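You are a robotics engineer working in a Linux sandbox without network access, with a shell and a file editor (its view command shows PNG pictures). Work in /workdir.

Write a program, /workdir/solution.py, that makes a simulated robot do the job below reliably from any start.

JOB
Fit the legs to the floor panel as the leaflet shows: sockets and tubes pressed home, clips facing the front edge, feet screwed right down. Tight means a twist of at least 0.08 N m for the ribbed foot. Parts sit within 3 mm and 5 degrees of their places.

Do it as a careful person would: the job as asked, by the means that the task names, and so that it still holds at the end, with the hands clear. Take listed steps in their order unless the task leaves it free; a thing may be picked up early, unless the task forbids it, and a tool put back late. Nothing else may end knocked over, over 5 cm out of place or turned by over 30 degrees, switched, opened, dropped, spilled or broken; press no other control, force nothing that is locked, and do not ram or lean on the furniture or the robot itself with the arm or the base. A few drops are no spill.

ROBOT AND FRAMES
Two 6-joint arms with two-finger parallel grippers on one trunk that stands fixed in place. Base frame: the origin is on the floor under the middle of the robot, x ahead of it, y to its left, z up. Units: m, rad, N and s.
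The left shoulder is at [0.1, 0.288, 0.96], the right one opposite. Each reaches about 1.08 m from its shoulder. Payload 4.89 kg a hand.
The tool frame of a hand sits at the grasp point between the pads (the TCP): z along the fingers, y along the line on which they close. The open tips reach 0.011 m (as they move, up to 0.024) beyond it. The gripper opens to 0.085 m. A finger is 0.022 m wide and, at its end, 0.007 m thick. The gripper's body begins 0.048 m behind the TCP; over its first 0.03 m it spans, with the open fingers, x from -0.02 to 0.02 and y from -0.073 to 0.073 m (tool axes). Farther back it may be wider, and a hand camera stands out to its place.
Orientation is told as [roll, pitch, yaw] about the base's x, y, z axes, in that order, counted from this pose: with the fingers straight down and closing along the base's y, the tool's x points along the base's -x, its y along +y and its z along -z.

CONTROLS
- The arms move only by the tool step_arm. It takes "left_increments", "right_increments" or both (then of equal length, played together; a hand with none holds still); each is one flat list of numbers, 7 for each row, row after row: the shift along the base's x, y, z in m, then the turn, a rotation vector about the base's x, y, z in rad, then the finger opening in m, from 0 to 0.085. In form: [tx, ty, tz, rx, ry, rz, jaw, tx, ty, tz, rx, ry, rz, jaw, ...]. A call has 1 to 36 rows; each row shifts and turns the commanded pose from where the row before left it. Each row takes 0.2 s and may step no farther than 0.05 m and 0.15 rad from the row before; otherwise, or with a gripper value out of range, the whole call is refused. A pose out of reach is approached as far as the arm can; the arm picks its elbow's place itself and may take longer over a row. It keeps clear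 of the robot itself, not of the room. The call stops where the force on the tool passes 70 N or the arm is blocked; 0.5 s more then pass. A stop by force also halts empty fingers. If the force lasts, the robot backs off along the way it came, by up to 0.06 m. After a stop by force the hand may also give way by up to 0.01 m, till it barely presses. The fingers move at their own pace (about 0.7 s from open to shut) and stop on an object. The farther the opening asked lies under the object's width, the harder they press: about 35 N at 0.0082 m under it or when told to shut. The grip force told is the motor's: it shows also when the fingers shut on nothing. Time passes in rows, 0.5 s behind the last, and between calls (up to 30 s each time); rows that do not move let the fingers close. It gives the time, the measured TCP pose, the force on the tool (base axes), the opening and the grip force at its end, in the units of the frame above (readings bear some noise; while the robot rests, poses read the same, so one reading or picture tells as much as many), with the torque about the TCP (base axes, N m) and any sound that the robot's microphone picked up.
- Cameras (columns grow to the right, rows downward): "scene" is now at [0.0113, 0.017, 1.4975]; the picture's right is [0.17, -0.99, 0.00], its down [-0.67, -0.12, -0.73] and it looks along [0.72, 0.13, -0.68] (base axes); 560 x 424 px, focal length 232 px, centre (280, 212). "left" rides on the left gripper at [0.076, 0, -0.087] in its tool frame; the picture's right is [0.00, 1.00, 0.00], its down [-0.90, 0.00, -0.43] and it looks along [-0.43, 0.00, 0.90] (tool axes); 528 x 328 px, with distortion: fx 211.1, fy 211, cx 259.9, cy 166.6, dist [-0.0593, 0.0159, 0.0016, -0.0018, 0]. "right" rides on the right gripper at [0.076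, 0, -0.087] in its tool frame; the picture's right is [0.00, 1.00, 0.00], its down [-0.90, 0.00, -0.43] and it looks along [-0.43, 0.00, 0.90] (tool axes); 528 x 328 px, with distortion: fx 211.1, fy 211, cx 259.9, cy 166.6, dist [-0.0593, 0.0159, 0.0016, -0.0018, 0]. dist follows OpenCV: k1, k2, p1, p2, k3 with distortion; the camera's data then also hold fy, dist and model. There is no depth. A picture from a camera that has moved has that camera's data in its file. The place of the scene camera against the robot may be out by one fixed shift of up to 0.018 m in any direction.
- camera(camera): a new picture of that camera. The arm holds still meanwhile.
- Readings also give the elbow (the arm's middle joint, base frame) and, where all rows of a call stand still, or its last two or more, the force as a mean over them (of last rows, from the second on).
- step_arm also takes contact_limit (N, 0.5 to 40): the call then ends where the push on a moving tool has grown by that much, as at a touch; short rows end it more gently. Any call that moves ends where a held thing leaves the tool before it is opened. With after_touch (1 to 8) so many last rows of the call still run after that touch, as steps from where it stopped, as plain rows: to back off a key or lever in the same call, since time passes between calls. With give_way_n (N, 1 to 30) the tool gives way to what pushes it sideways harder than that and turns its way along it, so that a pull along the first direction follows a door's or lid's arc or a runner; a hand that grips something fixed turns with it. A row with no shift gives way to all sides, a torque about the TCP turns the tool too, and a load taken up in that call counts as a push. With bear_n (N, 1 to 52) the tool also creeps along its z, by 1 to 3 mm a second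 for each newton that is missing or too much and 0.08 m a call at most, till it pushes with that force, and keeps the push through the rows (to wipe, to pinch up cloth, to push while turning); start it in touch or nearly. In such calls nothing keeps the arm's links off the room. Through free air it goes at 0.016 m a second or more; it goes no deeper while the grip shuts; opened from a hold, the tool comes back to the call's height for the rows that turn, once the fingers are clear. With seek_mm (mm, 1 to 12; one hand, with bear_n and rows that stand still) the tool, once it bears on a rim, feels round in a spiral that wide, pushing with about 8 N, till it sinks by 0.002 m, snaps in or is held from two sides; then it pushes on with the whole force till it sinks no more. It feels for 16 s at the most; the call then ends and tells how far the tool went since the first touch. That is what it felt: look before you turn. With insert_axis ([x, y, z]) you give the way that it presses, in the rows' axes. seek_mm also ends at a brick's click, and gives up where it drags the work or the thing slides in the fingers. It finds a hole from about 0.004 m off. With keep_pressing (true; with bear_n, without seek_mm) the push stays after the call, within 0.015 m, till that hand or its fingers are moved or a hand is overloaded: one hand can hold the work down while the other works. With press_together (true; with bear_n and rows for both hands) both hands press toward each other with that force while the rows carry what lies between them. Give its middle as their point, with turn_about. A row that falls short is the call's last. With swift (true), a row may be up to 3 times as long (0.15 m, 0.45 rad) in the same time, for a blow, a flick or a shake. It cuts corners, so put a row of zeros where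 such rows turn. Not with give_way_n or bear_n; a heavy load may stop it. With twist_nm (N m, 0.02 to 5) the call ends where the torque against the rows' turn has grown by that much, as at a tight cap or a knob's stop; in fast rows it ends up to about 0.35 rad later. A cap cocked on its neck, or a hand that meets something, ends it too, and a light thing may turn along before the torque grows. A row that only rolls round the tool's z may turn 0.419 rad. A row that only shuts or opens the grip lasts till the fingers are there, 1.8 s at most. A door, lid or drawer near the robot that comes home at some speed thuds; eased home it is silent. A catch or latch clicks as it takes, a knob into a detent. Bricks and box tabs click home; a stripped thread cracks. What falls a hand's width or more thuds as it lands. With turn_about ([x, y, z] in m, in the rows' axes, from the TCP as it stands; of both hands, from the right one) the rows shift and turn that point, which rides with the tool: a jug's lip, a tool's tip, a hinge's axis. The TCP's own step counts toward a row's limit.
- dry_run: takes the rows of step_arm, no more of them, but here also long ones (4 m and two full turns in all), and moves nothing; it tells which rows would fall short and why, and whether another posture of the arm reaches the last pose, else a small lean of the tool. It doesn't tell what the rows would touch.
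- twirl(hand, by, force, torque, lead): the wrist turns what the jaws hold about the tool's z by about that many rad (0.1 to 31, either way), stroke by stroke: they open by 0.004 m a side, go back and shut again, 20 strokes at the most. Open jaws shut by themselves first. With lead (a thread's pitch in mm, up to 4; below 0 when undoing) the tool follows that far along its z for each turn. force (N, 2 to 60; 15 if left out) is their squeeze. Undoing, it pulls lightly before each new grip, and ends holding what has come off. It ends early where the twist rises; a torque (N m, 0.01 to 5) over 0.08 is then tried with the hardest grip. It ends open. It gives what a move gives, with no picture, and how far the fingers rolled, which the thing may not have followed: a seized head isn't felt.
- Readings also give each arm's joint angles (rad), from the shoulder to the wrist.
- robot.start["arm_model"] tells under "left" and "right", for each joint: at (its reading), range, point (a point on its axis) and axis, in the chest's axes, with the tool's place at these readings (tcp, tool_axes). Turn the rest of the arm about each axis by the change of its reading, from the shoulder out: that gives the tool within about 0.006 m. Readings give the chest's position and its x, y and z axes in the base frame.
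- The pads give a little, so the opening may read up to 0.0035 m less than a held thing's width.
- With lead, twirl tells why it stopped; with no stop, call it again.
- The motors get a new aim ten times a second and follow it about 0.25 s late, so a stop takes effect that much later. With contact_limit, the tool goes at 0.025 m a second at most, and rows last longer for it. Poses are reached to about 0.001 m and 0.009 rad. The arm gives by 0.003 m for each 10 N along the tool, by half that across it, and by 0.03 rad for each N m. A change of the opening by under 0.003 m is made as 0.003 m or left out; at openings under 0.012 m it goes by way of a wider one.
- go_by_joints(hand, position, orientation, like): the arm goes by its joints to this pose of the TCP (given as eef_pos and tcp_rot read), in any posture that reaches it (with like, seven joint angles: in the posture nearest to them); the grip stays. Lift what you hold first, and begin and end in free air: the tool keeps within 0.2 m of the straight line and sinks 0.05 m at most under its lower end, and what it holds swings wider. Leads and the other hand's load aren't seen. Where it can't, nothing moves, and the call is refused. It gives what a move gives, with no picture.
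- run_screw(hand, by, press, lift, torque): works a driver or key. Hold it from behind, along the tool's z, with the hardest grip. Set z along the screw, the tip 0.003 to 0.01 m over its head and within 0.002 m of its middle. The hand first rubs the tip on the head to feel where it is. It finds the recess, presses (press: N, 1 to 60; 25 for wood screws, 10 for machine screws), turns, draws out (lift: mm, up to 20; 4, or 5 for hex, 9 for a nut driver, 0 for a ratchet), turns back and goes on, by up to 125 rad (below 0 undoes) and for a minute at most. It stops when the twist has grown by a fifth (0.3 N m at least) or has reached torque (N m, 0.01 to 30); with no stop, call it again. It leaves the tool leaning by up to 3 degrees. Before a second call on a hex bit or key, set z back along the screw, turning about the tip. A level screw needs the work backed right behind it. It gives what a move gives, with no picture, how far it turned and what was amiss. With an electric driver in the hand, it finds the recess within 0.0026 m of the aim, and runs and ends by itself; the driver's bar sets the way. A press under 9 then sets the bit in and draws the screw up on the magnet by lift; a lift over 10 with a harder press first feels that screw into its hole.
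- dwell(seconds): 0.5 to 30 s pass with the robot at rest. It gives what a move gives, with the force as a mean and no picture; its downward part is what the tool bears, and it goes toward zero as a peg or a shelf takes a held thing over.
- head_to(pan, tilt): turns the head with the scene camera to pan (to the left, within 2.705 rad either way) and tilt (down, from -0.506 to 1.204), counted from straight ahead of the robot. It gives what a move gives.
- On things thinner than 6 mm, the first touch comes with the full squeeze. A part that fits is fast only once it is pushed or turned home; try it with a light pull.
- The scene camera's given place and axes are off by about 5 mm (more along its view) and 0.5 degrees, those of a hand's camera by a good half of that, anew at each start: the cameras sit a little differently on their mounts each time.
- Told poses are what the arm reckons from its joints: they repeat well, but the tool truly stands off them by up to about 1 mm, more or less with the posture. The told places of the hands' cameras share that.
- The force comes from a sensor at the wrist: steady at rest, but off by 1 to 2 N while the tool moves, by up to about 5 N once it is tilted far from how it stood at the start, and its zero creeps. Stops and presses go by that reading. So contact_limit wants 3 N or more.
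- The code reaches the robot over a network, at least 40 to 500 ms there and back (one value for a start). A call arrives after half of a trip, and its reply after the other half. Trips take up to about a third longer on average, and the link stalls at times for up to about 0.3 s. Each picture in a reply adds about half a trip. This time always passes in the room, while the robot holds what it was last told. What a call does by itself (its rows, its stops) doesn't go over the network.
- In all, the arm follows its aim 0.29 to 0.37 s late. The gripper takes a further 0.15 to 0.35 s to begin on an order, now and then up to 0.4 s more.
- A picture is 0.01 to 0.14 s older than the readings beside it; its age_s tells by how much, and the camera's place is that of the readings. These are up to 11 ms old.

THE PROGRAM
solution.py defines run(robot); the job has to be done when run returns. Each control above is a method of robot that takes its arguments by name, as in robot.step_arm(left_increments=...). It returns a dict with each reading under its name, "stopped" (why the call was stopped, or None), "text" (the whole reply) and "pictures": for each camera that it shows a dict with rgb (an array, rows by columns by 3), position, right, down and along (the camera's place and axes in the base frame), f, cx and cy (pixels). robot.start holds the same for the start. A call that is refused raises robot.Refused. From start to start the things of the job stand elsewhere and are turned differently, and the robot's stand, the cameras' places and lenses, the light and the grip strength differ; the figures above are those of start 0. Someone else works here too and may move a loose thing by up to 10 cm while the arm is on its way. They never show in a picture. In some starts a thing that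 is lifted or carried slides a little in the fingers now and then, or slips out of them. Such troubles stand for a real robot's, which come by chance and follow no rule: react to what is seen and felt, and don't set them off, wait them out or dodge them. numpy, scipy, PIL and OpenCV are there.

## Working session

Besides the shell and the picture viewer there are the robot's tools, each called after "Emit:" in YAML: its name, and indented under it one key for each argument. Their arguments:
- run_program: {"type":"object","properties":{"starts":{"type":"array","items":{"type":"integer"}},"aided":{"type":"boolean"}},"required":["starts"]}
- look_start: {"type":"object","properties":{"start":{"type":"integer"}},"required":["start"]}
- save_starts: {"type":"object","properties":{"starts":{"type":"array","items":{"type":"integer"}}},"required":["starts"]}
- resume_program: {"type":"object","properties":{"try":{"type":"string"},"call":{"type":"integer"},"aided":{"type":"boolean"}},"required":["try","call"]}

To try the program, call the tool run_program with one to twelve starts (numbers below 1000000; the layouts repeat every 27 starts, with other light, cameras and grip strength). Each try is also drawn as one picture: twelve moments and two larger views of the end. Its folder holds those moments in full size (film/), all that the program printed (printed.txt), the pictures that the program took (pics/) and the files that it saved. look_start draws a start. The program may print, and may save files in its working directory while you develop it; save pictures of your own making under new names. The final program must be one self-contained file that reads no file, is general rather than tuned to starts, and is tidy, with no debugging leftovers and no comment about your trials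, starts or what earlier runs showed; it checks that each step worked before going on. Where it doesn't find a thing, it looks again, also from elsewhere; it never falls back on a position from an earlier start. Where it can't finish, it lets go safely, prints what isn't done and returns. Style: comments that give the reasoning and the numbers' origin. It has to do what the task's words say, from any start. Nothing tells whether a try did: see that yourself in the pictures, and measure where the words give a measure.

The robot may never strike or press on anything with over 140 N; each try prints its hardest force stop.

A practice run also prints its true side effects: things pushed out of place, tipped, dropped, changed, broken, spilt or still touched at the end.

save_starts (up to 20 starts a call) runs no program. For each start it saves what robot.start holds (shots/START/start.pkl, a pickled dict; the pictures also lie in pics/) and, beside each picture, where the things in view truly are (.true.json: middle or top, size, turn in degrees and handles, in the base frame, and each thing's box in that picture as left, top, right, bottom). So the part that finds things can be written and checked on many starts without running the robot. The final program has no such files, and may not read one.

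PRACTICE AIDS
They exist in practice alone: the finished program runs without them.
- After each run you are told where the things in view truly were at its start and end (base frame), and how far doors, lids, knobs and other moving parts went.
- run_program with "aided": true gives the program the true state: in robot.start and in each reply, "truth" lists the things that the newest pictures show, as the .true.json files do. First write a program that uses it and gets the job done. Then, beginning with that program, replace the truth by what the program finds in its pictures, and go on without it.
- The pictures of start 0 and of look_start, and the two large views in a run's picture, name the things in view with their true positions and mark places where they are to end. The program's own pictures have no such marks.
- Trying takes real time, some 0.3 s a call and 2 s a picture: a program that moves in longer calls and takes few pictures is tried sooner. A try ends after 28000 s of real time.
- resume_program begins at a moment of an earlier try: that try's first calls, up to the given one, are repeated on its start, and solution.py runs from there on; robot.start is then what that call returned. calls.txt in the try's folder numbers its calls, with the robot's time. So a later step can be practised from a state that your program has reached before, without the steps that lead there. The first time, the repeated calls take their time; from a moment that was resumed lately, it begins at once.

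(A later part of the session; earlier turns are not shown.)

```bash
cd /workdir && sed -n 500,900p solution.py
```

```text
        self.told = Body(picture["position"], np.array([picture[k] for k in ("right", "down", "along")]).T)
        self.lens = np.array([[picture["f"], 0, picture["cx"]], [0, picture["fy"], picture["cy"]], [0, 0, 1]])
        self.dist = np.array(picture["dist"], float)
        self.tool, self.opening = tool, opening
        self.rgb = cv2.GaussianBlur(picture["rgb"].astype(np.float32), (0, 0), 0.7)
        self.log = np.log(self.rgb + 8)     # for ratios of colours, which shade leaves alone
        self.soft = np.sqrt(self.rgb) / 4   # for edges: lifts those in shade, but not the grain there
        self.correct(mount, tint)

    def correct(self, mount, tint):
        self.mount_as(mount)
        self.hand = self.cover([self.tool.to_base(piece) for piece in hand_pieces(self.opening)], grow=2)
        self.masks = {}
        # Against the panel's colour (the tint), black parts are under 0.6 times as bright and the others,
        # even in shade, over 0.4 times. Grey and white have 1.5 times the blue to their red, the label 3.7.
        red, green, blue = np.moveaxis(np.float32(self.log - tint), -1, 0)
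        grey = np.clip((0.32 - abs(blue - red - 0.4)) / 0.1, 0, 1)
        self.coloured = {True: np.clip((-0.3 - green) / 0.2, 0, 1), False: np.clip((green + 1) / 0.3, 0, 1) * grey}

    def mount_as(self, mount):
        """Take the camera to sit off its told place by this shift and turn, in its own axes."""
        self.camera = Body(self.told.to_base(mount[:3]), self.told.axes @ turn(mount[3:]))

    def project(self, points):
        own = self.camera.to_own(points)
        depth = np.maximum(own[..., 2], 0.01)
        x, y = (np.clip(own[..., i] / depth, -2, 2) for i in (0, 1))
        k1, k2, p1, p2, k3 = self.dist
        rr = x * x + y * y
        gain = 1 + rr * (k1 + rr * (k2 + rr * k3))
        bent = (x * gain + 2 * p1 * x * y + p2 * (rr + 2 * x * x), y * gain + p1 * (rr + 2 * y * y) + 2 * p2 * x * y)
        return np.stack(bent, axis=-1) * np.diag(self.lens)[:2] + self.lens[:2, 2]

    def rays(self, pixels):
        flat = cv2.undistortPoints(np.array(pixels, float).reshape(-1, 1, 2), self.lens, self.dist)[:, 0]
        return unit(np.column_stack([flat, np.ones(len(flat))])) @ self.camera.axes.T

    def on_level(self, pixels, z):
        rays = self.rays(pixels)
        return self.camera.origin + rays * ((z - self.camera.origin[2]) / rays[:, 2:])

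    def pixel_size(self, point):
        return self.camera.to_own(point)[..., 2] / self.lens[0, 0]

    def cover(self, pieces, grow=0):
        """The pixels that these convex pieces cover."""
        mask = np.zeros(self.rgb.shape[:2], np.uint8)
        for corners in pieces:
            cv2.fillConvexPoly(mask, cv2.convexHull(np.int32(16 * self.project(corners))), 1, shift=4)
        return cv2.dilate(mask, np.ones((2 * grow + 1,) * 2, np.uint8))

    def taken_by(self, parts):
        """The pixels that the hand and these parts take up."""
        key = tuple(parts)
        if key not in self.masks:
            self.masks[key] = self.hand | self.cover([piece for part in parts for piece in part.pieces()], grow=1)
        return self.masks[key]

    def free(self, pixels, parts=()):
        """Which of the pixels lie in the picture, clear of the hand and of these parts."""
        return sample(self.taken_by(parts), pixels, beyond=1) == 0


def sample(image, pixels, beyond=0):
    """The image's values at these pixels."""
    flat = np.float32(pixels).reshape(-1, 2)
    # OpenCV takes maps of under 32768 rows, so the list is folded.
    folded = np.resize(flat, (len(flat) // 256 + 1, 256, 2))
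    values = cv2.remap(image, folded, None, cv2.INTER_LINEAR if image.dtype == np.float32 else cv2.INTER_NEAREST,
                       borderMode=cv2.BORDER_CONSTANT, borderValue=(beyond,) * 3)
    return values.reshape(-1, *image.shape[2:])[:len(flat)].reshape(*np.shape(pixels)[:-1], *image.shape[2:])


def box_corners(box):
    return np.array(list(product(*np.transpose(box))))


def hand_pieces(opening):
    """The hand as its own camera sees it: a pad and a linkage on each side, and the palm."""
    half, tip = opening / 2, tip_reach(opening)
    pad = box_corners([[-0.011, half + 0.001, tip - 0.04], [0.011, half + 0.008, tip]])
    knuckle = box_corners([[-0.011, half + 0.004, tip - 0.05], [0.011, half + 0.019, tip - 0.036]])
    root = box_corners([[-0.018, 0.012, -0.07], [0.018, half + 0.03, tip - 0.06]])
    finger = [np.concatenate([pad, knuckle]), np.concatenate([knuckle, root])]
    palm = box_corners([[-0.02, -0.04, -0.07], [0.02, 0.04, -0.055]])
    return [palm] + [piece * [1, side, 1] for piece in finger for side in (-1, 1)]


# ---------------------------------------------------------------- finding the panel

LABEL = np.array([[-0.1, y, 0] for y in (-0.042, -0.038, 0.038, 0.042)])  # the blue ends of FRONT


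def dark_spots(view):
    """The middle (pixels) and the longer width of each small dark spot on a reddish ground."""
    red = view.rgb[..., 0]
    ground = cv2.morphologyEx(red, cv2.MORPH_CLOSE, np.ones((31, 31), np.uint8))
    # A hole's wall has about half the face's brightness, so its edge is at three quarters.
    count, labels, boxes, middles = cv2.connectedComponentsWithStats(np.uint8(red < 0.7 * ground))
    spots = []
    for label in range(1, count):
        left, top, width, height, area = boxes[label]
        if area < 10 or max(width, height) > 30:
            continue
        rows, columns = np.nonzero(labels[top:top + height, left:left + width] == label)
        short, long = 4 * np.sqrt(np.linalg.eigvalsh(np.cov(rows, columns)) + 1e-6)
        around = middles[label] + ring(long / 2 + 3, 0, 12)[:, :2]
        colour = sample(view.log, around)
        if (area > 0.9 * np.pi * short * long / 4 and short > 0.3 * long and view.free(around).all()
                and np.ptp(colour[:, 0]) < 0.5 and (colour[:, 0] - colour[:, 2]).min() > 0.1):
            spots.append((*middles[label], long))
    return np.reshape(spots, (-1, 3))


def match_holes(view, spots, panel, within):
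    """Pairs of a hole's index and the spot that shows it."""
    pairs = []
    for index, hole in enumerate(panel.to_base(HOLES)):
        size = view.pixel_size(hole)
        for spot in spots:
            if (np.hypot(*(spot[:2] - view.project(hole))) * size < within
                    and 0.7 < spot[2] * size / (2 * HOLE_RADIUS) < 1.6):
                pairs.append((index, spot[:2]))
    return pairs


def find_panel(view):
    """The panel, from a view of its blue label and of three holes or more; None without that.

    Any two spots are tried as the front holes. Their known spacing gives the panel's height.
    """
    spots = dark_spots(view)
    spacing = HOLES[3, 1] - HOLES[2, 1]
    for right, left in permutations(spots[:, :2], 2):
        a, b = view.on_level([right, left], view.camera.origin[2] - 1) - view.camera.origin
        depth = spacing / np.linalg.norm(b - a)
        panel = Body(np.zeros(3), turn(UP * (heading_of(b - a) - np.pi / 2)))
        panel.origin = view.camera.origin + depth * a - panel.axes @ HOLES[2]
        colour = sample(view.log, view.project(panel.to_base(LABEL)))
        if np.median(colour[:, 2] - colour[:, 0]) > 0.2 and len(match_holes(view, spots, panel, 0.008)) >= 3:
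            return panel
    return None


def tint_of(views, panel):
    """The panel's colour in these views, as a reference for the camera's exposure and colour cast."""
    face = panel.to_base(list(product(np.linspace(-0.05, 0.05, 5), np.linspace(-0.1, 0.1, 9), [0])))
    colours = [sample(view.log, view.project(face))[view.free(view.project(face))] for view in views]
    return np.median(np.concatenate(colours), axis=0)


def calibrate(views, panel):
    """Fit the panel's place and each camera's mount to the holes seen in these views of each hand.

    The mounts are told to about 3 mm and 0.3 degrees, and a socket has to be set within 1 mm.
    Returns the panel and the mounts.
    """
    sightings = [(hand, view, *pair) for hand, own in enumerate(views) for view in own
                 for pair in match_holes(view, dark_spots(view), panel, 0.015)]
    spread = np.tile([0.003, 0.003, 0.004, 0.006, 0.006, 0.006], len(views))

    def unpack(x):
        return (Body(panel.origin + 0.01 * x[:3], panel.axes @ turn(UP * 0.01 * x[3])),
                (x[4:] * spread).reshape(-1, 6))

    def misses(x):
        body, mounts = unpack(x)
        errors = [x[4:]]
        for hand, view, index, pixel in sightings:
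            view.mount_as(mounts[hand])
            hole = body.to_base(HOLES[index])
            # A third of a pixel for the spot, and 0.4 mm for where the arm truly stands.
            errors.append((view.project(hole) - pixel) / np.hypot(0.3, 0.0004 / view.pixel_size(hole)))
        return np.concatenate(errors)

    fit = least_squares(misses, np.zeros(4 + len(spread)), loss="cauchy", f_scale=2.0)
    return unpack(fit.x)


# ---------------------------------------------------------------- finding the parts

EDGE = 0.1          # a clear edge: a step of a thirtieth of the range, several times the grain
SHOWN = 0.5         # the share of an outline that has to be in view
GLIMPSED = 0.42     # the score that will do for a part that is known to be there, but half hidden
FOUND = 0.58        # the score from which an outline is taken for the part
SURE = 0.75         # from which a part that was left standing is taken to stand there
PLAIN = 0.9         # and from which one that fell need not be tried in other attitudes
Outline = namedtuple("Outline", "points pixels normals inner")


def trace(view, corners, spacing):
    """Evenly spaced points round the outline of a convex piece, with their pixels and normals."""
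    own = view.camera.to_own(corners)
    flat = np.float32(own[:, :2] / np.maximum(own[:, 2:], 0.01))
    loop = cv2.convexHull(flat, returnPoints=False)[:, 0]
    loop = np.append(loop, loop[0])
    along = np.append(0, np.cumsum(np.linalg.norm(np.diff(flat[loop], axis=0), axis=1))) * view.lens[0, 0]
    stops = np.linspace(0, along[-1], int(np.clip(along[-1] / spacing, 8, 150)), endpoint=False)
    points = np.column_stack([np.interp(stops, along, corners[loop, i]) for i in range(3)])
    pixels = view.project(points)
    normals = unit((np.roll(pixels, -1, axis=0) - np.roll(pixels, 1, axis=0)) @ [[0, -1], [1, 0]] + 1e-9)
    return points, pixels, normals


def outline(view, part, spacing=2.5):
    """Where the part's edges should lie in the view: its silhouette, and the inner ring on its end."""
    pieces = part.pieces()
    if part.kind is CLIP and abs(part.axes[2, 2]) > 0.9:
        # Either way up, a clip's walls fade into their own shadow. Its top faces stand out.
        heights = [part.to_own(corners)[:, 2] * part.axes[2, 2] for corners in pieces]
        pieces = [corners[z > z.mean()] for corners, z in zip(pieces, heights)]
    whole, loops, faces = view.cover(pieces), [], []
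    ends = {1: 0, -1: -part.length} if len(part.kind.steps) == 1 else {1: 0}
    for way, z in ends.items():
        if part.kind.bore and way * unit(part.to_own(view.camera.origin) - UP * z)[2] > 0.3:
            points, pixels, normals = trace(view, part.to_base(ring(part.kind.bore, z, 32)), spacing)
            loops.append((points, pixels, normals, np.ones(len(points), bool)))
            faces.append(z)
    for corners in pieces:
        points, pixels, normals = trace(view, corners, spacing)
        outer = sample(whole, pixels + 1.5 * normals) == 0
        for z in faces if part.kind.black else ():
            # The rim of a black part shines, and may be lighter or darker than what lies behind it.
            outer &= abs(part.to_own(points)[:, 2] - z) > 0.0005
        loops.append((points[outer], pixels[outer], normals[outer], np.zeros(outer.sum(), bool)))
    return Outline(*map(np.concatenate, zip(*loops)))


def edge_sense(kind, step):
    """The change of colour to expect across the kind's edge: from dark to light for the black ones."""
    return np.full(3, 1 / 3) if kind.black else unit(step + 1e-6) / np.sqrt(3)


def visible(view, line, pixels, part, others):
    """Which pixels of the outline are of use: other parts spoil a silhouette, and nearer ones an inner ring."""
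    depths = view.pixel_size([body.origin for body in [part, *others]])
    nearer = [other for other, depth in zip(others, depths[1:]) if depth < depths[0]]
    return np.where(line.inner, view.free(pixels, nearer), view.free(pixels + line.normals, others))


def tally(view, part, others, shifts=np.zeros((1, 3))):
    """For each shift of the part, the share of its outline that matches and the share that can be seen."""
    line = outline(view, part, spacing=4)
    pixels = view.project(line.points + shifts[:, None])
    steps = np.diff([sample(view.soft, pixels + way * line.normals) for way in (-4, -1.3, 1.3, 4)], axis=0)
    within, across, without = (steps * edge_sense(part.kind, steps[1])).sum(axis=-1)
    # It has to be the edge itself, not the flank of a stronger one beside it.
    match = np.clip(across / (1.5 * np.maximum(EDGE, np.maximum(within, without))), 0, 1)
    # Inside a clip's ring lies the ground, so its colour is taken from outside that edge.
    side = np.where(line.inner & (part.kind is CLIP), 1.0, -1.5)[:, None]
    match *= 0.3 + 0.7 * sample(view.coloured[part.kind.black], pixels + side * line.normals)
    # Each direction of edge counts alike, or a tube's long sides would outvote its ends.
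    alike = np.exp(8 * (line.normals @ line.normals.T - 1)) * (line.inner == line.inner[:, None])
    weights = 1 / alike.sum(axis=1)
    seen = visible(view, line, pixels, part, others) * weights / weights.sum()
    return (match * seen).sum(axis=1), seen.sum(axis=1)


def score(views, part, others=()):
    """The share of the outline that matches, over the views. Most of it has to show in one of them."""
    match, seen = np.array([tally(view, part, others) for view in views])[..., 0].T
    return match.sum() / (seen.sum() + 1e-9) * min(1, seen.max() / SHOWN)


def refine(views, part, spread, frame=np.eye(3), others=(), reach=(5, 4, 3, 2, 2)):
    """Move the part's outline onto the nearest edges in the views, reaching so many pixels for them.

    The spread is how far its place may be off, along and about the frame's axes.
    """
    start, x, spread = part, np.zeros(6), np.array(spread)
    for width in reach:
        rows, misses, weights = [], [], []
        for view in views:
            line = outline(view, part)
            seen = visible(view, line, line.pixels, part, others)
            points, pixels, normals, inner = (field[seen] for field in line)
            if not len(points):
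                continue
            offsets = np.arange(-width - 1, width + 1.01, 0.25)
            profile = sample(view.soft, pixels[:, None] + offsets[:, None] * normals[:, None])
            steps, offsets = profile[:, 8:] - profile[:, :-8], offsets[5:-5]
            steps = (steps * edge_sense(part.kind, steps)).sum(axis=-1)
            peaks = (steps[:, 1:-1] >= steps[:, :-2]) & (steps[:, 1:-1] >= steps[:, 2:])
            merit = np.minimum(steps[:, 1:-1], 3 * EDGE) * peaks * np.exp(-(offsets / width) ** 2)
            misses.append(offsets[merit.argmax(axis=1)])
            weights.append(np.clip(merit.max(axis=1) / EDGE - 0.4, 0, 1))
            moves = [*frame.T, *(np.cross(axis, points - part.middle) for axis in frame.T)]
            slopes = [((view.project(points + 1e-4 * move) - pixels) * normals).sum(axis=1) / 1e-4 for move in moves]
            # Blur moves all of an edge outward or inward alike, so each may swell by a third of a pixel.
            rows.append(np.column_stack([np.transpose(slopes) * spread, 0.3 * inner, 0.3 * ~inner]))
        if not rows:
            break
        rows, misses, weights = map(np.concatenate, (rows, misses, weights))
        change = np.zeros(8)
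        for scale in (width, width / 2, width / 4, width / 4):
            trusted = rows.T * weights / (1 + ((misses - rows @ change) / scale) ** 2)
            change = np.linalg.solve(trusted @ rows + np.eye(8), trusted @ misses - np.append(x, [0, 0]))
        x += change[:6]
        part = start.moved(frame @ (x * spread)[:3], frame @ (x * spread)[3:])
    return part


def slid(views, part, others, shifts):
    """The best score that the part gets with one of these shifts, and the part so shifted."""
    match, seen = np.sum([tally(view, part, others, shifts) for view in views], axis=0)
    scores = match / np.maximum(seen, SHOWN * len(views))
    return scores.max(), part.moved(shifts[scores.argmax()])


def ranked(guesses):
    """The parts of these pairs of a score and a part, best first."""
    return [part for _, part in sorted(guesses, key=lambda guess: -guess[0])]


def proposals(view, template, origins, others):
    """Scores and copies of the template at the best of these origins, one for each 4 cm square.

    Within a square the silhouette hardly changes, so it is drawn once and slid about.
    """
    fits = cv2.dilate(view.coloured[template.kind.black], np.ones((3, 3))) * (view.taken_by(others) == 0)
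    probes = template.skin()[::5] - template.origin
    origins = origins[unit(view.camera.to_own(origins))[:, 2] > 0.8]   # well inside the picture
    for some, share in ((probes[::4], 0.2), (probes, 0.4)):
        origins = origins[sample(fits, view.project(origins[:, None] + some)).mean(axis=1) > share]
    squares = np.floor(origins[:, :2] / 0.04) @ [1, 1000]
    for square in np.unique(squares):
        near = origins[squares == square]
        part = Part(template.kind, near.mean(axis=0), template.axes)
        yield slid([view], part, others, near - part.origin)


def any_attitude(views, guess, others):
    """The best fit near the guess in whatever attitude, for a part that something props up.

    Turns about 20 degrees apart are tried, and then smaller ones round the best of them.
    """
    views = [view for view in views if view.free(view.project(guess.skin())).mean() > 0.3] or views
    grid = np.array(list(product(range(-4, 5), repeat=3)))
    wide = Rotation.random(600 if guess.kind is CLIP else 120, random_state=0).as_rotvec()
    best = [guess]
    for turns, step in ((wide, 0.004), (0.1 * wide[:12], 0.003)):
        tried = [slid(views, part.moved(0, rotation), others, step * grid)
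                 for part in best for rotation in [np.zeros(3), *turns]]
        fitted = [refine(views, part, [0.01] * 3 + [0.3] * 3, others=others) for part in ranked(tried)[:12]]
        best = ranked((score(views, part, others), part) for part in fitted)[:4]
    return best[0]


def band_up(views, part):
    """The part, or a tube turned end for end if its grey band shows better that way."""
    if part.kind is not TUBE:
        return part

    def band(tube):
        steps = []
        for view in views:
            facing = TUBE.steps[0][0] * unit(tube.to_own(view.camera.origin) * [1, 1, 0])
            pixels = view.project(tube.to_base([facing - UP * depth for depth in (0.003, BAND, 2 * BAND)]))
            if view.free(pixels).all():
                steps.append(sample(view.log, pixels)[:, 1] @ [-0.5, 1, -0.5])
        return np.median(steps) if steps else 0.1

    return max(part, part.moved(0, np.pi * part.axes[:, 1]), key=band)


def apart_from(others, parts):
    return [part for part in parts if not any(part.overlaps(other) for other in others)]


def find_parts(views, layouts, known, count, least, resting=None):
    """Up to so many parts with this score or more that are not among the known ones, best first.

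    The layouts are pairs of a template and the origins at which it may be. Given a test of whether
    a part can rest as it is seen, any attitude is tried as well, at the four likeliest spots.
    """
    guesses = ranked(guess for view, layout in product(views, layouts) for guess in proposals(view, *layout, known)
                     if guess[0] > 0.4)
    found = []
    while len(found) < count:
        others = known + found
        guesses = apart_from(others, guesses)
        likely = ranked((score(views, part, others), part) for part in guesses[:80])[:8]
        fitted = [refine(views, part, part.freedom(), part.frame(), others) for part in likely]
        if resting:
            spots = []
            for part in guesses:
                if len(spots) < 4 and all(gap_xy(part.middle, spot.middle) > 0.035 for spot in spots):
                    spots.append(part)
            fitted += filter(resting, (any_attitude(views, spot, others) for spot in spots))
        best = max(apart_from(others, fitted), key=lambda part: score(views, part, others), default=None)
        if best is None or score(views, best, others) < least:
            break
        found.append(band_up(views, best))
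    return found


def follow(view, part, turns, shifts, spread, frame, others, least):
    """Find the part again, where it was or turned and shifted by one of these. None if it is gone."""
    elsewhere = ranked(slid([view], part.moved(0, rotation), others, shifts) for rotation in turns)[0]
    stayed, moved = (refine([view], guess, spread, frame, others) for guess in (part, elsewhere))
    best = moved if score([view], moved, others) > score([view], stayed, others) + 0.1 else stayed
```

```bash
cd /workdir && sed -n 900,1300p solution.py
```

```text
    best = moved if score([view], moved, others) > score([view], stayed, others) + 0.1 else stayed
    return best if score([view], best, others) >= least else None


# ---------------------------------------------------------------- the bench, and room to move on it

COUNTS = {SOCKET: 4, FOOT: 4, TUBE: 4, CLIP: 2}     # the plainest to see come first
LEANS = DEG * np.array([0, 6, 10, 14, 18, 22, 26, 30])
LOW_LEANS = DEG * np.arange(-65, 36, 5)     # at ground level; beyond them the palm or the camera touches down
CLEAR = 0.012       # kept between the moving hand and anything else
ROOMY = 0.003       # the room that a grip needs to be sure: twice the error of seeing a part and reaching it
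CRAMPED = 0.001     # and the room with which it is still worth a try
# What the waiting parts stand in or on, as boxes from their rims: two racks and a peg.
STANDS = {SOCKET: np.array([[-0.026, -0.048, -0.038], [0.026, 0.048, -0.026]]),
          FOOT: np.array([[-0.026, -0.048, -0.05], [0.026, 0.048, -0.026]]),
          TUBE: np.array([[-0.012, -0.012, -0.105], [0.012, 0.012, -0.09]])}
# How far over its home a part is let go. The palm meets the tube's end before a clip is quite down.
# A foot is let go short of its thread, which would pull a gripped one sideways.
LET_GO = {SOCKET: 0.0, TUBE: 0.0, CLIP: 0.0095, FOOT: THREAD + 0.002}
# The tilts (degrees) at which a part can be set down on its way back to upright.
STAGES = {SOCKET: (26, 110), TUBE: (0, 90), CLIP: (0, 100), FOOT: (67, 90)}

# How a part is to be carried: taken with this opening and put down, as `laid` if not yet in its place.
Plan = namedtuple("Plan", "cost arm jaw take put laid")


def cheapest(plans):
    return min((plan for plan in plans if np.isfinite(plan.cost)), key=lambda plan: plan.cost, default=None)


def grip_headings(arm, part):
    """The headings in which the hand can grip the part, each with a cost."""
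    if part.kind is not CLIP and (part.upright or part.inverted):
        return [(arm.outward(part.origin) + aside, 0) for aside in DEG * np.arange(-90, 91, 10)]
    askews = DEG * np.arange(-30, 31, 10) if part.upright else [0]
    return [(heading_of(part.across) + half * np.pi + askew, 0.5 * abs(askew))
            for half in np.arange(-2.5, 3) for askew in askews]


class Leg:
    def __init__(self, hole):
        self.hole = hole
        self.name = "%s %s" % ("front" if hole[0] < 0 else "rear", "left" if hole[1] > 0 else "right")
        self.kinds = KINDS if hole[0] < 0 else (SOCKET, TUBE, FOOT)
        self.done = 0               # how many of them have been fitted and checked
        self.parts = {}             # those that are on it, by kind
        self.offset = np.zeros(3)   # where the working hand last found it, against the panel's fit
        self.sounds = []            # the snaps and pops since its last push fit was set in

    @property
    def snapped(self):
        return self.sounds[-1:] == ["snap"]


class Bench:
    """What is where, and how a hand can get at it."""

    def __init__(self, panel):
        self.panel = panel
        self.legs = [Leg(hole) for hole in HOLES]
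        self.loose = []
        self.boxes = [BOARD, PANEL]     # in the panel's frame
        self.balked = []    # poses on the way to which a hand has met something that was not seen

    def seat(self, leg, height):
        return self.panel.to_base(leg.hole + UP * height) + leg.offset

    def height(self, leg, point):
        return point[2] - self.seat(leg, 0)[2]

    def parts(self, but=()):
        fitted = [part for leg in self.legs for part in leg.parts.values()]
        return [part for part in self.loose + fitted if part not in but]

    def missing(self, kind):
        return COUNTS[kind] - sum(part.kind is kind for part in self.parts())

    @property
    def complete(self):
        return not any(map(self.missing, KINDS))

    # ---- where parts may be

    def add_stands(self):
        """Note the stands under the waiting parts. The kit is the same on both sides of the panel."""
        for part in self.loose:
            if part.kind in STANDS and part.upright:
                x, y, z = self.panel.to_own(part.origin)
                self.boxes += [STANDS[part.kind] + [x, side * y, z] for side in (-1, 1)]

    def ground(self, xy):
        """The height of the bench, or of what stands on it, at these places in the panel's frame."""
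        z = np.full(len(xy), BOARD[0, 2])
        for low, high in sorted(self.boxes, key=lambda box: box[1, 2]):
            z[((xy > low[:2]) & (xy < high[:2])).all(axis=1)] = high[2]
        return z

    def layouts(self, kind, fallen):
        """The ways in which a part may wait on the board or lie about, each with its possible origins."""
        low, high = BOARD[:, :2] + ([[-0.1, -0.18], [0.05, 0.18]] if fallen else [[-0.01], [0.01]])
        xy = np.stack(np.meshgrid(*(np.arange(a, b, 0.003) for a, b in zip(low, high))), axis=-1).reshape(-1, 2)
        xy, layouts = xy[(xy[:, 0] < LEAFLET[0]) | (abs(xy[:, 1]) > LEAFLET[1])], []
        for roll, pitch in RESTS[kind] if fallen else [(0, 0)]:
            headings = 360 if kind is CLIP or pitch % 90 else 180 if pitch == 90 else 1
            for heading in range(0, headings, 15):
                axes = Rotation.from_euler("xyz", [roll, pitch, heading], degrees=True).as_matrix()
                template = Part(kind, np.zeros(3), axes)
                z = np.full(len(xy), kind.stock)
                if fallen:
                    z = self.ground(xy + template.middle[:2]) - template.skin()[:, 2].min()
                layouts.append((template, self.panel.to_base(np.column_stack([xy, z]))))
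        return layouts

    def resting(self, part):
        """Whether the part could lie as it is seen: not inside the bench, in the air or on the leaflet's page."""
        return (self.clearance(part.middle[None]) > -0.002 and self.clearance(part.skin()) < 0.008
                and leaflet_distance(self.panel.to_own(part.skin())).min() > -0.005)

    def find_on_leg(self, views, kind, leg):
        """The part of this kind that sits best on the leg, pressed or screwed home or not yet, and its score."""
        heights = kind.home + np.arange(0, {FOOT: THREAD, CLIP: 0}.get(kind, 0.004) + 0.001, 0.002)
        headings = DEG * np.arange(0, 360 if kind is CLIP else 1, 5)
        others = self.parts(leg.parts.values())
        if kind is TUBE:    # black on black, its lower end does not show against the socket
            others.append(Part(SOCKET, self.seat(leg, SOCKET.home)))
        if kind is CLIP:    # it shows past the foot and the tube's upper end
            upper = TUBE._replace(steps=((TUBE.steps[0][0], CLIP.home - TUBE.home, 0),))
            others += [Part(upper, self.seat(leg, TUBE.home))] + [p for p in leg.parts.values() if p.kind is FOOT]
        guess = max((Part(kind, self.seat(leg, height), turn(UP * heading))
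                     for height, heading in product(heights, headings)), key=lambda part: score(views, part, others))
        part = refine(views, guess, [0.0015, 0.0015, 0.0005, 0, 0, 0.1 * (kind is CLIP)], others=others)
        return part, score(views, part, others)

    # ---- room for the hand

    def clearance(self, points, but=()):
        own = self.panel.to_own(points)
        low, high = np.transpose(self.boxes, (1, 0, 2))
        gaps = [own[:, 2].min() - BOARD[0, 2], box_distance(own[:, None], (low, high)).min(),
                leaflet_distance(own).min()]
        return min(gaps + [part.distance(points).min() for part in self.parts(but)])

    def room(self, arm, poses, skin, but=()):
        """The least gap that the hand (or these points of it) and the wrist keep in these poses."""
        hand = np.concatenate([pose.tool.to_base(skin) for pose in poses])
        wrist = np.concatenate([arm.spine(pose) for pose in poses])
        return min(self.clearance(hand, but), self.clearance(wrist) - WRIST_RADIUS)

    def route(self, arm, goal, jaw):
        """Up, across and down, at the lowest height at which the hand and its load pass everything."""
        start, skin = arm.pose, hand_skin(max(jaw, arm.opening) if arm.load is None else arm.opening)
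        if arm.load is not None:
            skin = np.concatenate([skin, arm.load.skin()])
        if gap_xy(start.point, goal.point) < 0.01 and start.swing_to(goal) < 0.1:
            return [goal]
        for z in max(start.point[2], goal.point[2]) + np.arange(0, 0.25, 0.01):
            a, b = start.at_height(z), goal.at_height(z)
            way = [arm.within_reach(a.toward(b, share)) for share in np.linspace(0, 1, 25)]
            if self.room(arm, way, skin) > CLEAR:
                break
        return way[::2] + [goal]

    def cost(self, arm, pose, rise, jaw, but, least=ROOMY):
        """The cost of coming down to this pose from so far above; inf without the reach or the least room."""
        if not (arm.reaches(pose) and arm.reaches(pose.shifted(UP * rise), spare=0.007)):
            return np.inf
        if any(gap_xy(pose.point, other.point) < 0.015 and pose.swing_to(other) < 0.2 for other in self.balked):
            return np.inf
        # The fingertips may go right down to the ground, where the rest of the hand has to keep clear.
        skin = hand_skin(jaw)
        points = pose.tool.to_base(skin)
        room = self.room(arm, [pose], skin[points[:, 2] > pose.point[2] - 0.003], but)
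        if min(room, self.clearance(points + UP * (least + 0.0015), but)) < least:
            return np.inf
        room = min(room, self.clearance(points + UP * 0.003, but) + 0.003)
        return (100 * max(0.0, CLEAR - room) + 0.1 * abs(pose.heading - arm.bearing(pose.tool))
                + 3 * max(0.0, abs(pose.lean) - 0.6))

    def stance_over(self, arms, leg, height, jaw):
        """An arm, and a pose in which its empty hand can work on the top of the leg."""
        point = self.seat(leg, height)
        for lean, arm in product(LEANS, sorted(arms, key=lambda arm: gap_xy(point, arm.base))):
            poses = [Pose(point, arm.outward(point) + aside, lean) for aside in DEG * np.arange(-90, 91, 10)]
            costs = [self.cost(arm, pose, 0.03, jaw, leg.parts.values()) for pose in poses]
            if np.isfinite(min(costs)):
                return arm, poses[np.argmin(costs)]
        raise Trouble("no hand can get at the %s leg" % leg.name)

    def stance_beside(self, arms, leg):
        """An arm, a pose in which it grips the tube between the clip and the foot, and one to start from."""
        point, skin, best = self.seat(leg, 0.078), hand_skin(0.046), (0.003, None)
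        for arm, lean, aside in product(arms, DEG * np.array([55, 50, 60]), DEG * np.arange(-110, 111, 10)):
            grip = Pose(point, arm.outward(point) + aside, lean)
            back = grip.shifted(-0.06 * level(grip.heading))
            way = [grip, grip.toward(back, 0.5)] + [back.shifted(UP * z) for z in (0, 0.03, 0.06, 0.09)]
            if all(arm.reaches(pose) for pose in way):
                merit = min(self.room(arm, way, skin, [leg.parts[TUBE]]), 0.01) - 0.001 * abs(aside)
                best = max(best, (merit, (arm, grip, back)), key=lambda option: option[0])
        if best[1] is None:
            raise Trouble("no hand can get at the %s tube from the side" % leg.name)
        return best[1]

    # ---- planning to carry a part

    def takes(self, arm, part, lean, fitting, least=ROOMY):
        """The ways to take the part with this lean or, for fitting it, to have this lean once it is upright."""
        (points, width), floor = part.grips(), part.skin()[:, 2].min()
        palm = hand_skin(width)[hand_skin(width)[:, 2] < -0.04]
        # How much wider than the part the jaws open, how much higher they take it, and the cost of that.
        # A part that is hemmed in can still be moved into the open with the very tips.
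        ways = [(0.012 if part.kind is CLIP else 0.02, 0, 0), (0.008, 0, 0.5)]
        ways += [] if fitting or part.upright else [(0.006, 0.005, 1)]
        for point, (heading, askew) in product(points[:1] if fitting else points, grip_headings(arm, part)):
            low = Pose(point, heading, lean - fitting * part.tilt_toward(heading))
            if not arm.reaches(low) or part.distance(low.tool.to_base(palm)).min() < 0.004:
                continue
            for wider, higher, awkward in ways:
                lowest = tips_at(UP * (floor + 0.002), heading, low.lean, width)
                pose = low.at_height(max(point[2] + higher, lowest.point[2]))
                cost = self.cost(arm, pose, 0.05, width + wider, [part], least)
                if np.isfinite(cost):
                    yield Plan(cost + askew + awkward + gap_xy(point, arm.base), arm, width + wider, pose, None, None)
                    break

    def plan_fitting(self, arms, part, leg):
        """The best way to take the part straight to its place, or None."""
        kind, best = part.kind, None
        target = self.seat(leg, kind.home + LET_GO[kind] - kind.pinch)
        over = kind.mouth + part.length + 0.015 - kind.home - LET_GO[kind]
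        but = [part, *leg.parts.values()]
        if part.tilt > (UPRIGHT if kind is CLIP else 95 * DEG):
            return None
        # At more than 14 degrees the fingertips would meet a socket's flange.
        for lean, arm in product(LEANS[:4] if kind is SOCKET else LEANS, arms):
            if best and best.cost < 4 * lean + gap_xy(part.origin, arm.base):
                continue
            takes = sorted(self.takes(arm, part, lean, True), key=lambda plan: plan.cost)
            for plan in takes if kind is CLIP else takes[:1]:
                headings = arm.outward(target) + DEG * np.arange(-90, 91, 10)
                if kind is CLIP:
                    headings = (plan.take.heading + wrap(self.panel.heading + np.pi - part.heading)
                                + 2 * np.pi * np.arange(-1, 2))
                puts = [Pose(target, heading, lean) for heading in headings]
                best = cheapest([best] * bool(best) + [
                    plan._replace(put=put, cost=plan.cost + 4 * lean + self.cost(arm, put, over, plan.jaw, but))
                    for put in puts])
        return best

    def plan_turning(self, arms, part, least):
        """The best way to lay the part on the panel's middle, as upright as can be and top to the front, or None."""
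        spots = self.panel.to_base([[0, 0, 0.001], [-0.04, 0.06, 0.001], [-0.04, -0.06, 0.001]])
        spot = max(spots, key=lambda spot: min(self.clearance(spot[None] + UP * 0.05, [part]), 0.045))
        takes = []
        for arm, lean in product(arms, LOW_LEANS):
            takes += sorted(self.takes(arm, part, lean, False, least), key=lambda plan: plan.cost)[:3]
        # Where it cannot be turned from the place it lies in, it is at first only moved.
        for tilt in [tilt for tilt in DEG * np.array(STAGES[part.kind]) if tilt < part.tilt + 0.35] + [None]:
            options = []
            for plan, aside in product(takes, DEG * np.arange(-160, 161, 20)):
                tipped = part.tilt_toward(plan.take.heading)
                back = 0 if tilt is None else tipped - np.sign(tipped) * tilt
                put = Pose(spot, plan.arm.outward(spot) + aside, plan.take.lean + back)
                if LOW_LEANS[0] <= put.lean <= LOW_LEANS[-1]:
                    laid = part.carried(plan.take.tool, put.tool)
                    shift = spot - np.append(laid.middle[:2], laid.skin()[:, 2].min())
                    cost = (plan.cost + self.cost(plan.arm, put.shifted(shift), 0.05, plan.jaw, [part])
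                            + 2 * laid.axes[:, 2] @ self.panel.axes[:, 0])
                    options.append(plan._replace(cost=cost, put=put.shifted(shift), laid=laid.moved(shift)))
            if cheapest(options):
                return cheapest(options)
        return None

    def plan(self, arms, parts, leg):
        """The first of these parts that a hand can get at, and the plan for it."""
        for part in parts:
            plan = (self.plan_fitting(arms, part, leg) or self.plan_turning(arms, part, ROOMY)
                    or self.plan_turning(arms, part, CRAMPED))
            if plan:
                return part, plan
        raise Trouble("no hand can get at the %s where it lies" % parts[0].kind.name)


# ---------------------------------------------------------------- the job

# Where the left hand looks from, in the panel's frame, with its heading and lean in degrees. The right
# hand's places mirror them. The first two sets pass well over a finished leg.
OVER_KIT = [(-0.06, 0.31, 0.23, 0, 0), (0, 0.31, 0.19, -30, 0), (-0.03, 0.05, 0.22, 0, 0)]
FROM_ELSEWHERE = [(-0.1, 0.42, 0.21, 60, 0), (0, 0.17, 0.2, -80, 0), (-0.14, 0.2, 0.21, 0, -15)]
ROUND_HOLES = [(-0.04, 0.12, 0.13, 115, 0), (-0.06, 0.12, 0.13, 0, 30), (-0.09, 0.12, 0.13, 0, -20),
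               (-0.04, 0.12, 0.13, -115, 0)]
# Where to feel for an opening that was missed: twice on the aim, then on two rings round it.
PECKS = np.vstack([np.zeros((2, 3)), ring(0.0013, 0, 6), ring(0.0024, 0, 10)])
ATTEMPTS = 5    # at each step
SEARCHES = 2    # from all sides, for a part that stays out of sight


def plane(first, second, reach_first, reach_second, step):
    """Shifts on a grid along two directions."""
    grid = product(np.arange(*reach_first, step), np.arange(*reach_second, step))
    return np.array(list(grid)) @ [first, second]


class Job:
    def __init__(self, robot):
        self.arms = [Arm(robot, "left"), Arm(robot, "right")]
        self.troubles = (Trouble, robot.Refused)
        self.bench = None
        self.unsure = False     # whether stock has to be taken before going on
        self.vain_searches = 0

    # ---- getting about

    def park(self, arm):
        """Rest the hand in front of its own shoulder, short of the bench and well above it."""
        rest = Pose(arm.base + [0.46, 0.12 * np.sign(arm.base[1]), 0.08], 0.0, 0.0)
        if np.linalg.norm(arm.pose.point - rest.point) > 0.02:
            arm.go(*([rest] if self.bench is None else self.bench.route(arm, rest, arm.jaw)), within=0.01)

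    def travel(self, arm, goal, jaw=None, within=0.002):
        """Bring the hand to the goal, with the other one out of the way."""
        jaw = arm.jaw if jaw is None else jaw
        self.park(self.arms[arm is self.arms[0]])
        arm.go(*([goal] if self.bench is None else self.bench.route(arm, goal, jaw)), jaw=jaw, within=within)

    def look_from(self, arm, pose):
        self.travel(arm, arm.within_reach(pose), 0.085, within=0.01)
        return arm.look()

    def lift_off(self, arm, leg):
        top = max(part.origin[2] for part in leg.parts.values())
        arm.go(arm.within_reach(arm.pose.at_height(max(arm.pose.point[2], top + 0.04))), within=0.004)

    # ---- finding things

    def seek_panel(self):
        """Sweep the space in front of the robot, from the height of its rest, till the panel shows."""
        for ahead, aside in product((0.72, 0.6, 0.8), (0.2, 0.0, -0.2, 0.45, -0.45)):
            arm = self.arms[aside < 0]
            panel = find_panel(self.look_from(arm, Pose(np.array([ahead, aside, arm.base[2] + 0.08]), 0.0, 0.0)))
            if panel is not None:
                return panel
        raise Trouble("the floor panel is nowhere to be seen")

    def look_round(self, spots):
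        """A list of views for each hand."""
        panel = self.bench.panel
        return [[self.look_from(arm, Pose(panel.to_base([x, side * y, z]), panel.heading + side * heading * DEG,
                                          lean * DEG))
                 for x, y, z, heading, lean in spots] for arm, side in zip(self.arms, (1, -1))]

    def find_waiting(self, views, least):
        """Look for the parts that are not accounted for, as they would stand on the board."""
        bench = self.bench
        for kind in filter(bench.missing, COUNTS):
            bench.loose += find_parts(views, bench.layouts(kind, False), bench.parts(), bench.missing(kind), least)

    def find_fallen(self, views):
        """Look for them anywhere on the bench and in any attitude, which takes much longer."""
        bench = self.bench
        for kind in filter(bench.missing, COUNTS):
            bench.loose += find_parts(views, bench.layouts(kind, False) + bench.layouts(kind, True), bench.parts(),
                                      bench.missing(kind), FOUND, bench.resting)

    def survey(self):
        """Find the panel and the parts, and how the two cameras truly sit."""
        for arm in self.arms:
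            self.park(arm)
        self.bench = Bench(self.seek_panel())
        views = self.look_round(OVER_KIT + ROUND_HOLES)
        self.bench.panel, mounts = calibrate(views, self.bench.panel)
        for arm, own, mount in zip(self.arms, views, mounts):
            arm.mount, arm.tint = mount, tint_of(own, self.bench.panel)
            for view in own:
                view.correct(arm.mount, arm.tint)
        kit = [view for own in views for view in own[:len(OVER_KIT)]]
        self.find_waiting(kit, SURE)
        self.bench.add_stands()
        self.find_fallen(kit)
        self.unsure = not self.bench.complete

    def take_stock(self, leg):
        """See anew how far the leg is built and where the loose parts are."""
        bench, views = self.bench, []
        built, done = dict(leg.parts), leg.done
        for spots in (OVER_KIT, FROM_ELSEWHERE):
            views += sum(self.look_round(spots), [])
            bench.loose = [part for part in bench.loose if score(views, part, bench.parts([part])) > SURE]
            # The part in work may have dropped into its place, or the one under it have come off.
            for index in reversed(range(min(leg.done + 1, len(leg.kinds)))):
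                kind = leg.kinds[index]
                part, merit = bench.find_on_leg(views, kind, leg)
                if merit > (GLIMPSED if kind in leg.parts else FOUND):
                    leg.parts[kind] = part
                    break
                leg.parts.pop(kind, None)
                leg.done = min(leg.done, index)
            self.find_waiting(views, PLAIN)
            self.find_fallen(views)
            if bench.complete:
                break
        self.vain_searches = 0 if bench.complete else self.vain_searches + 1
```

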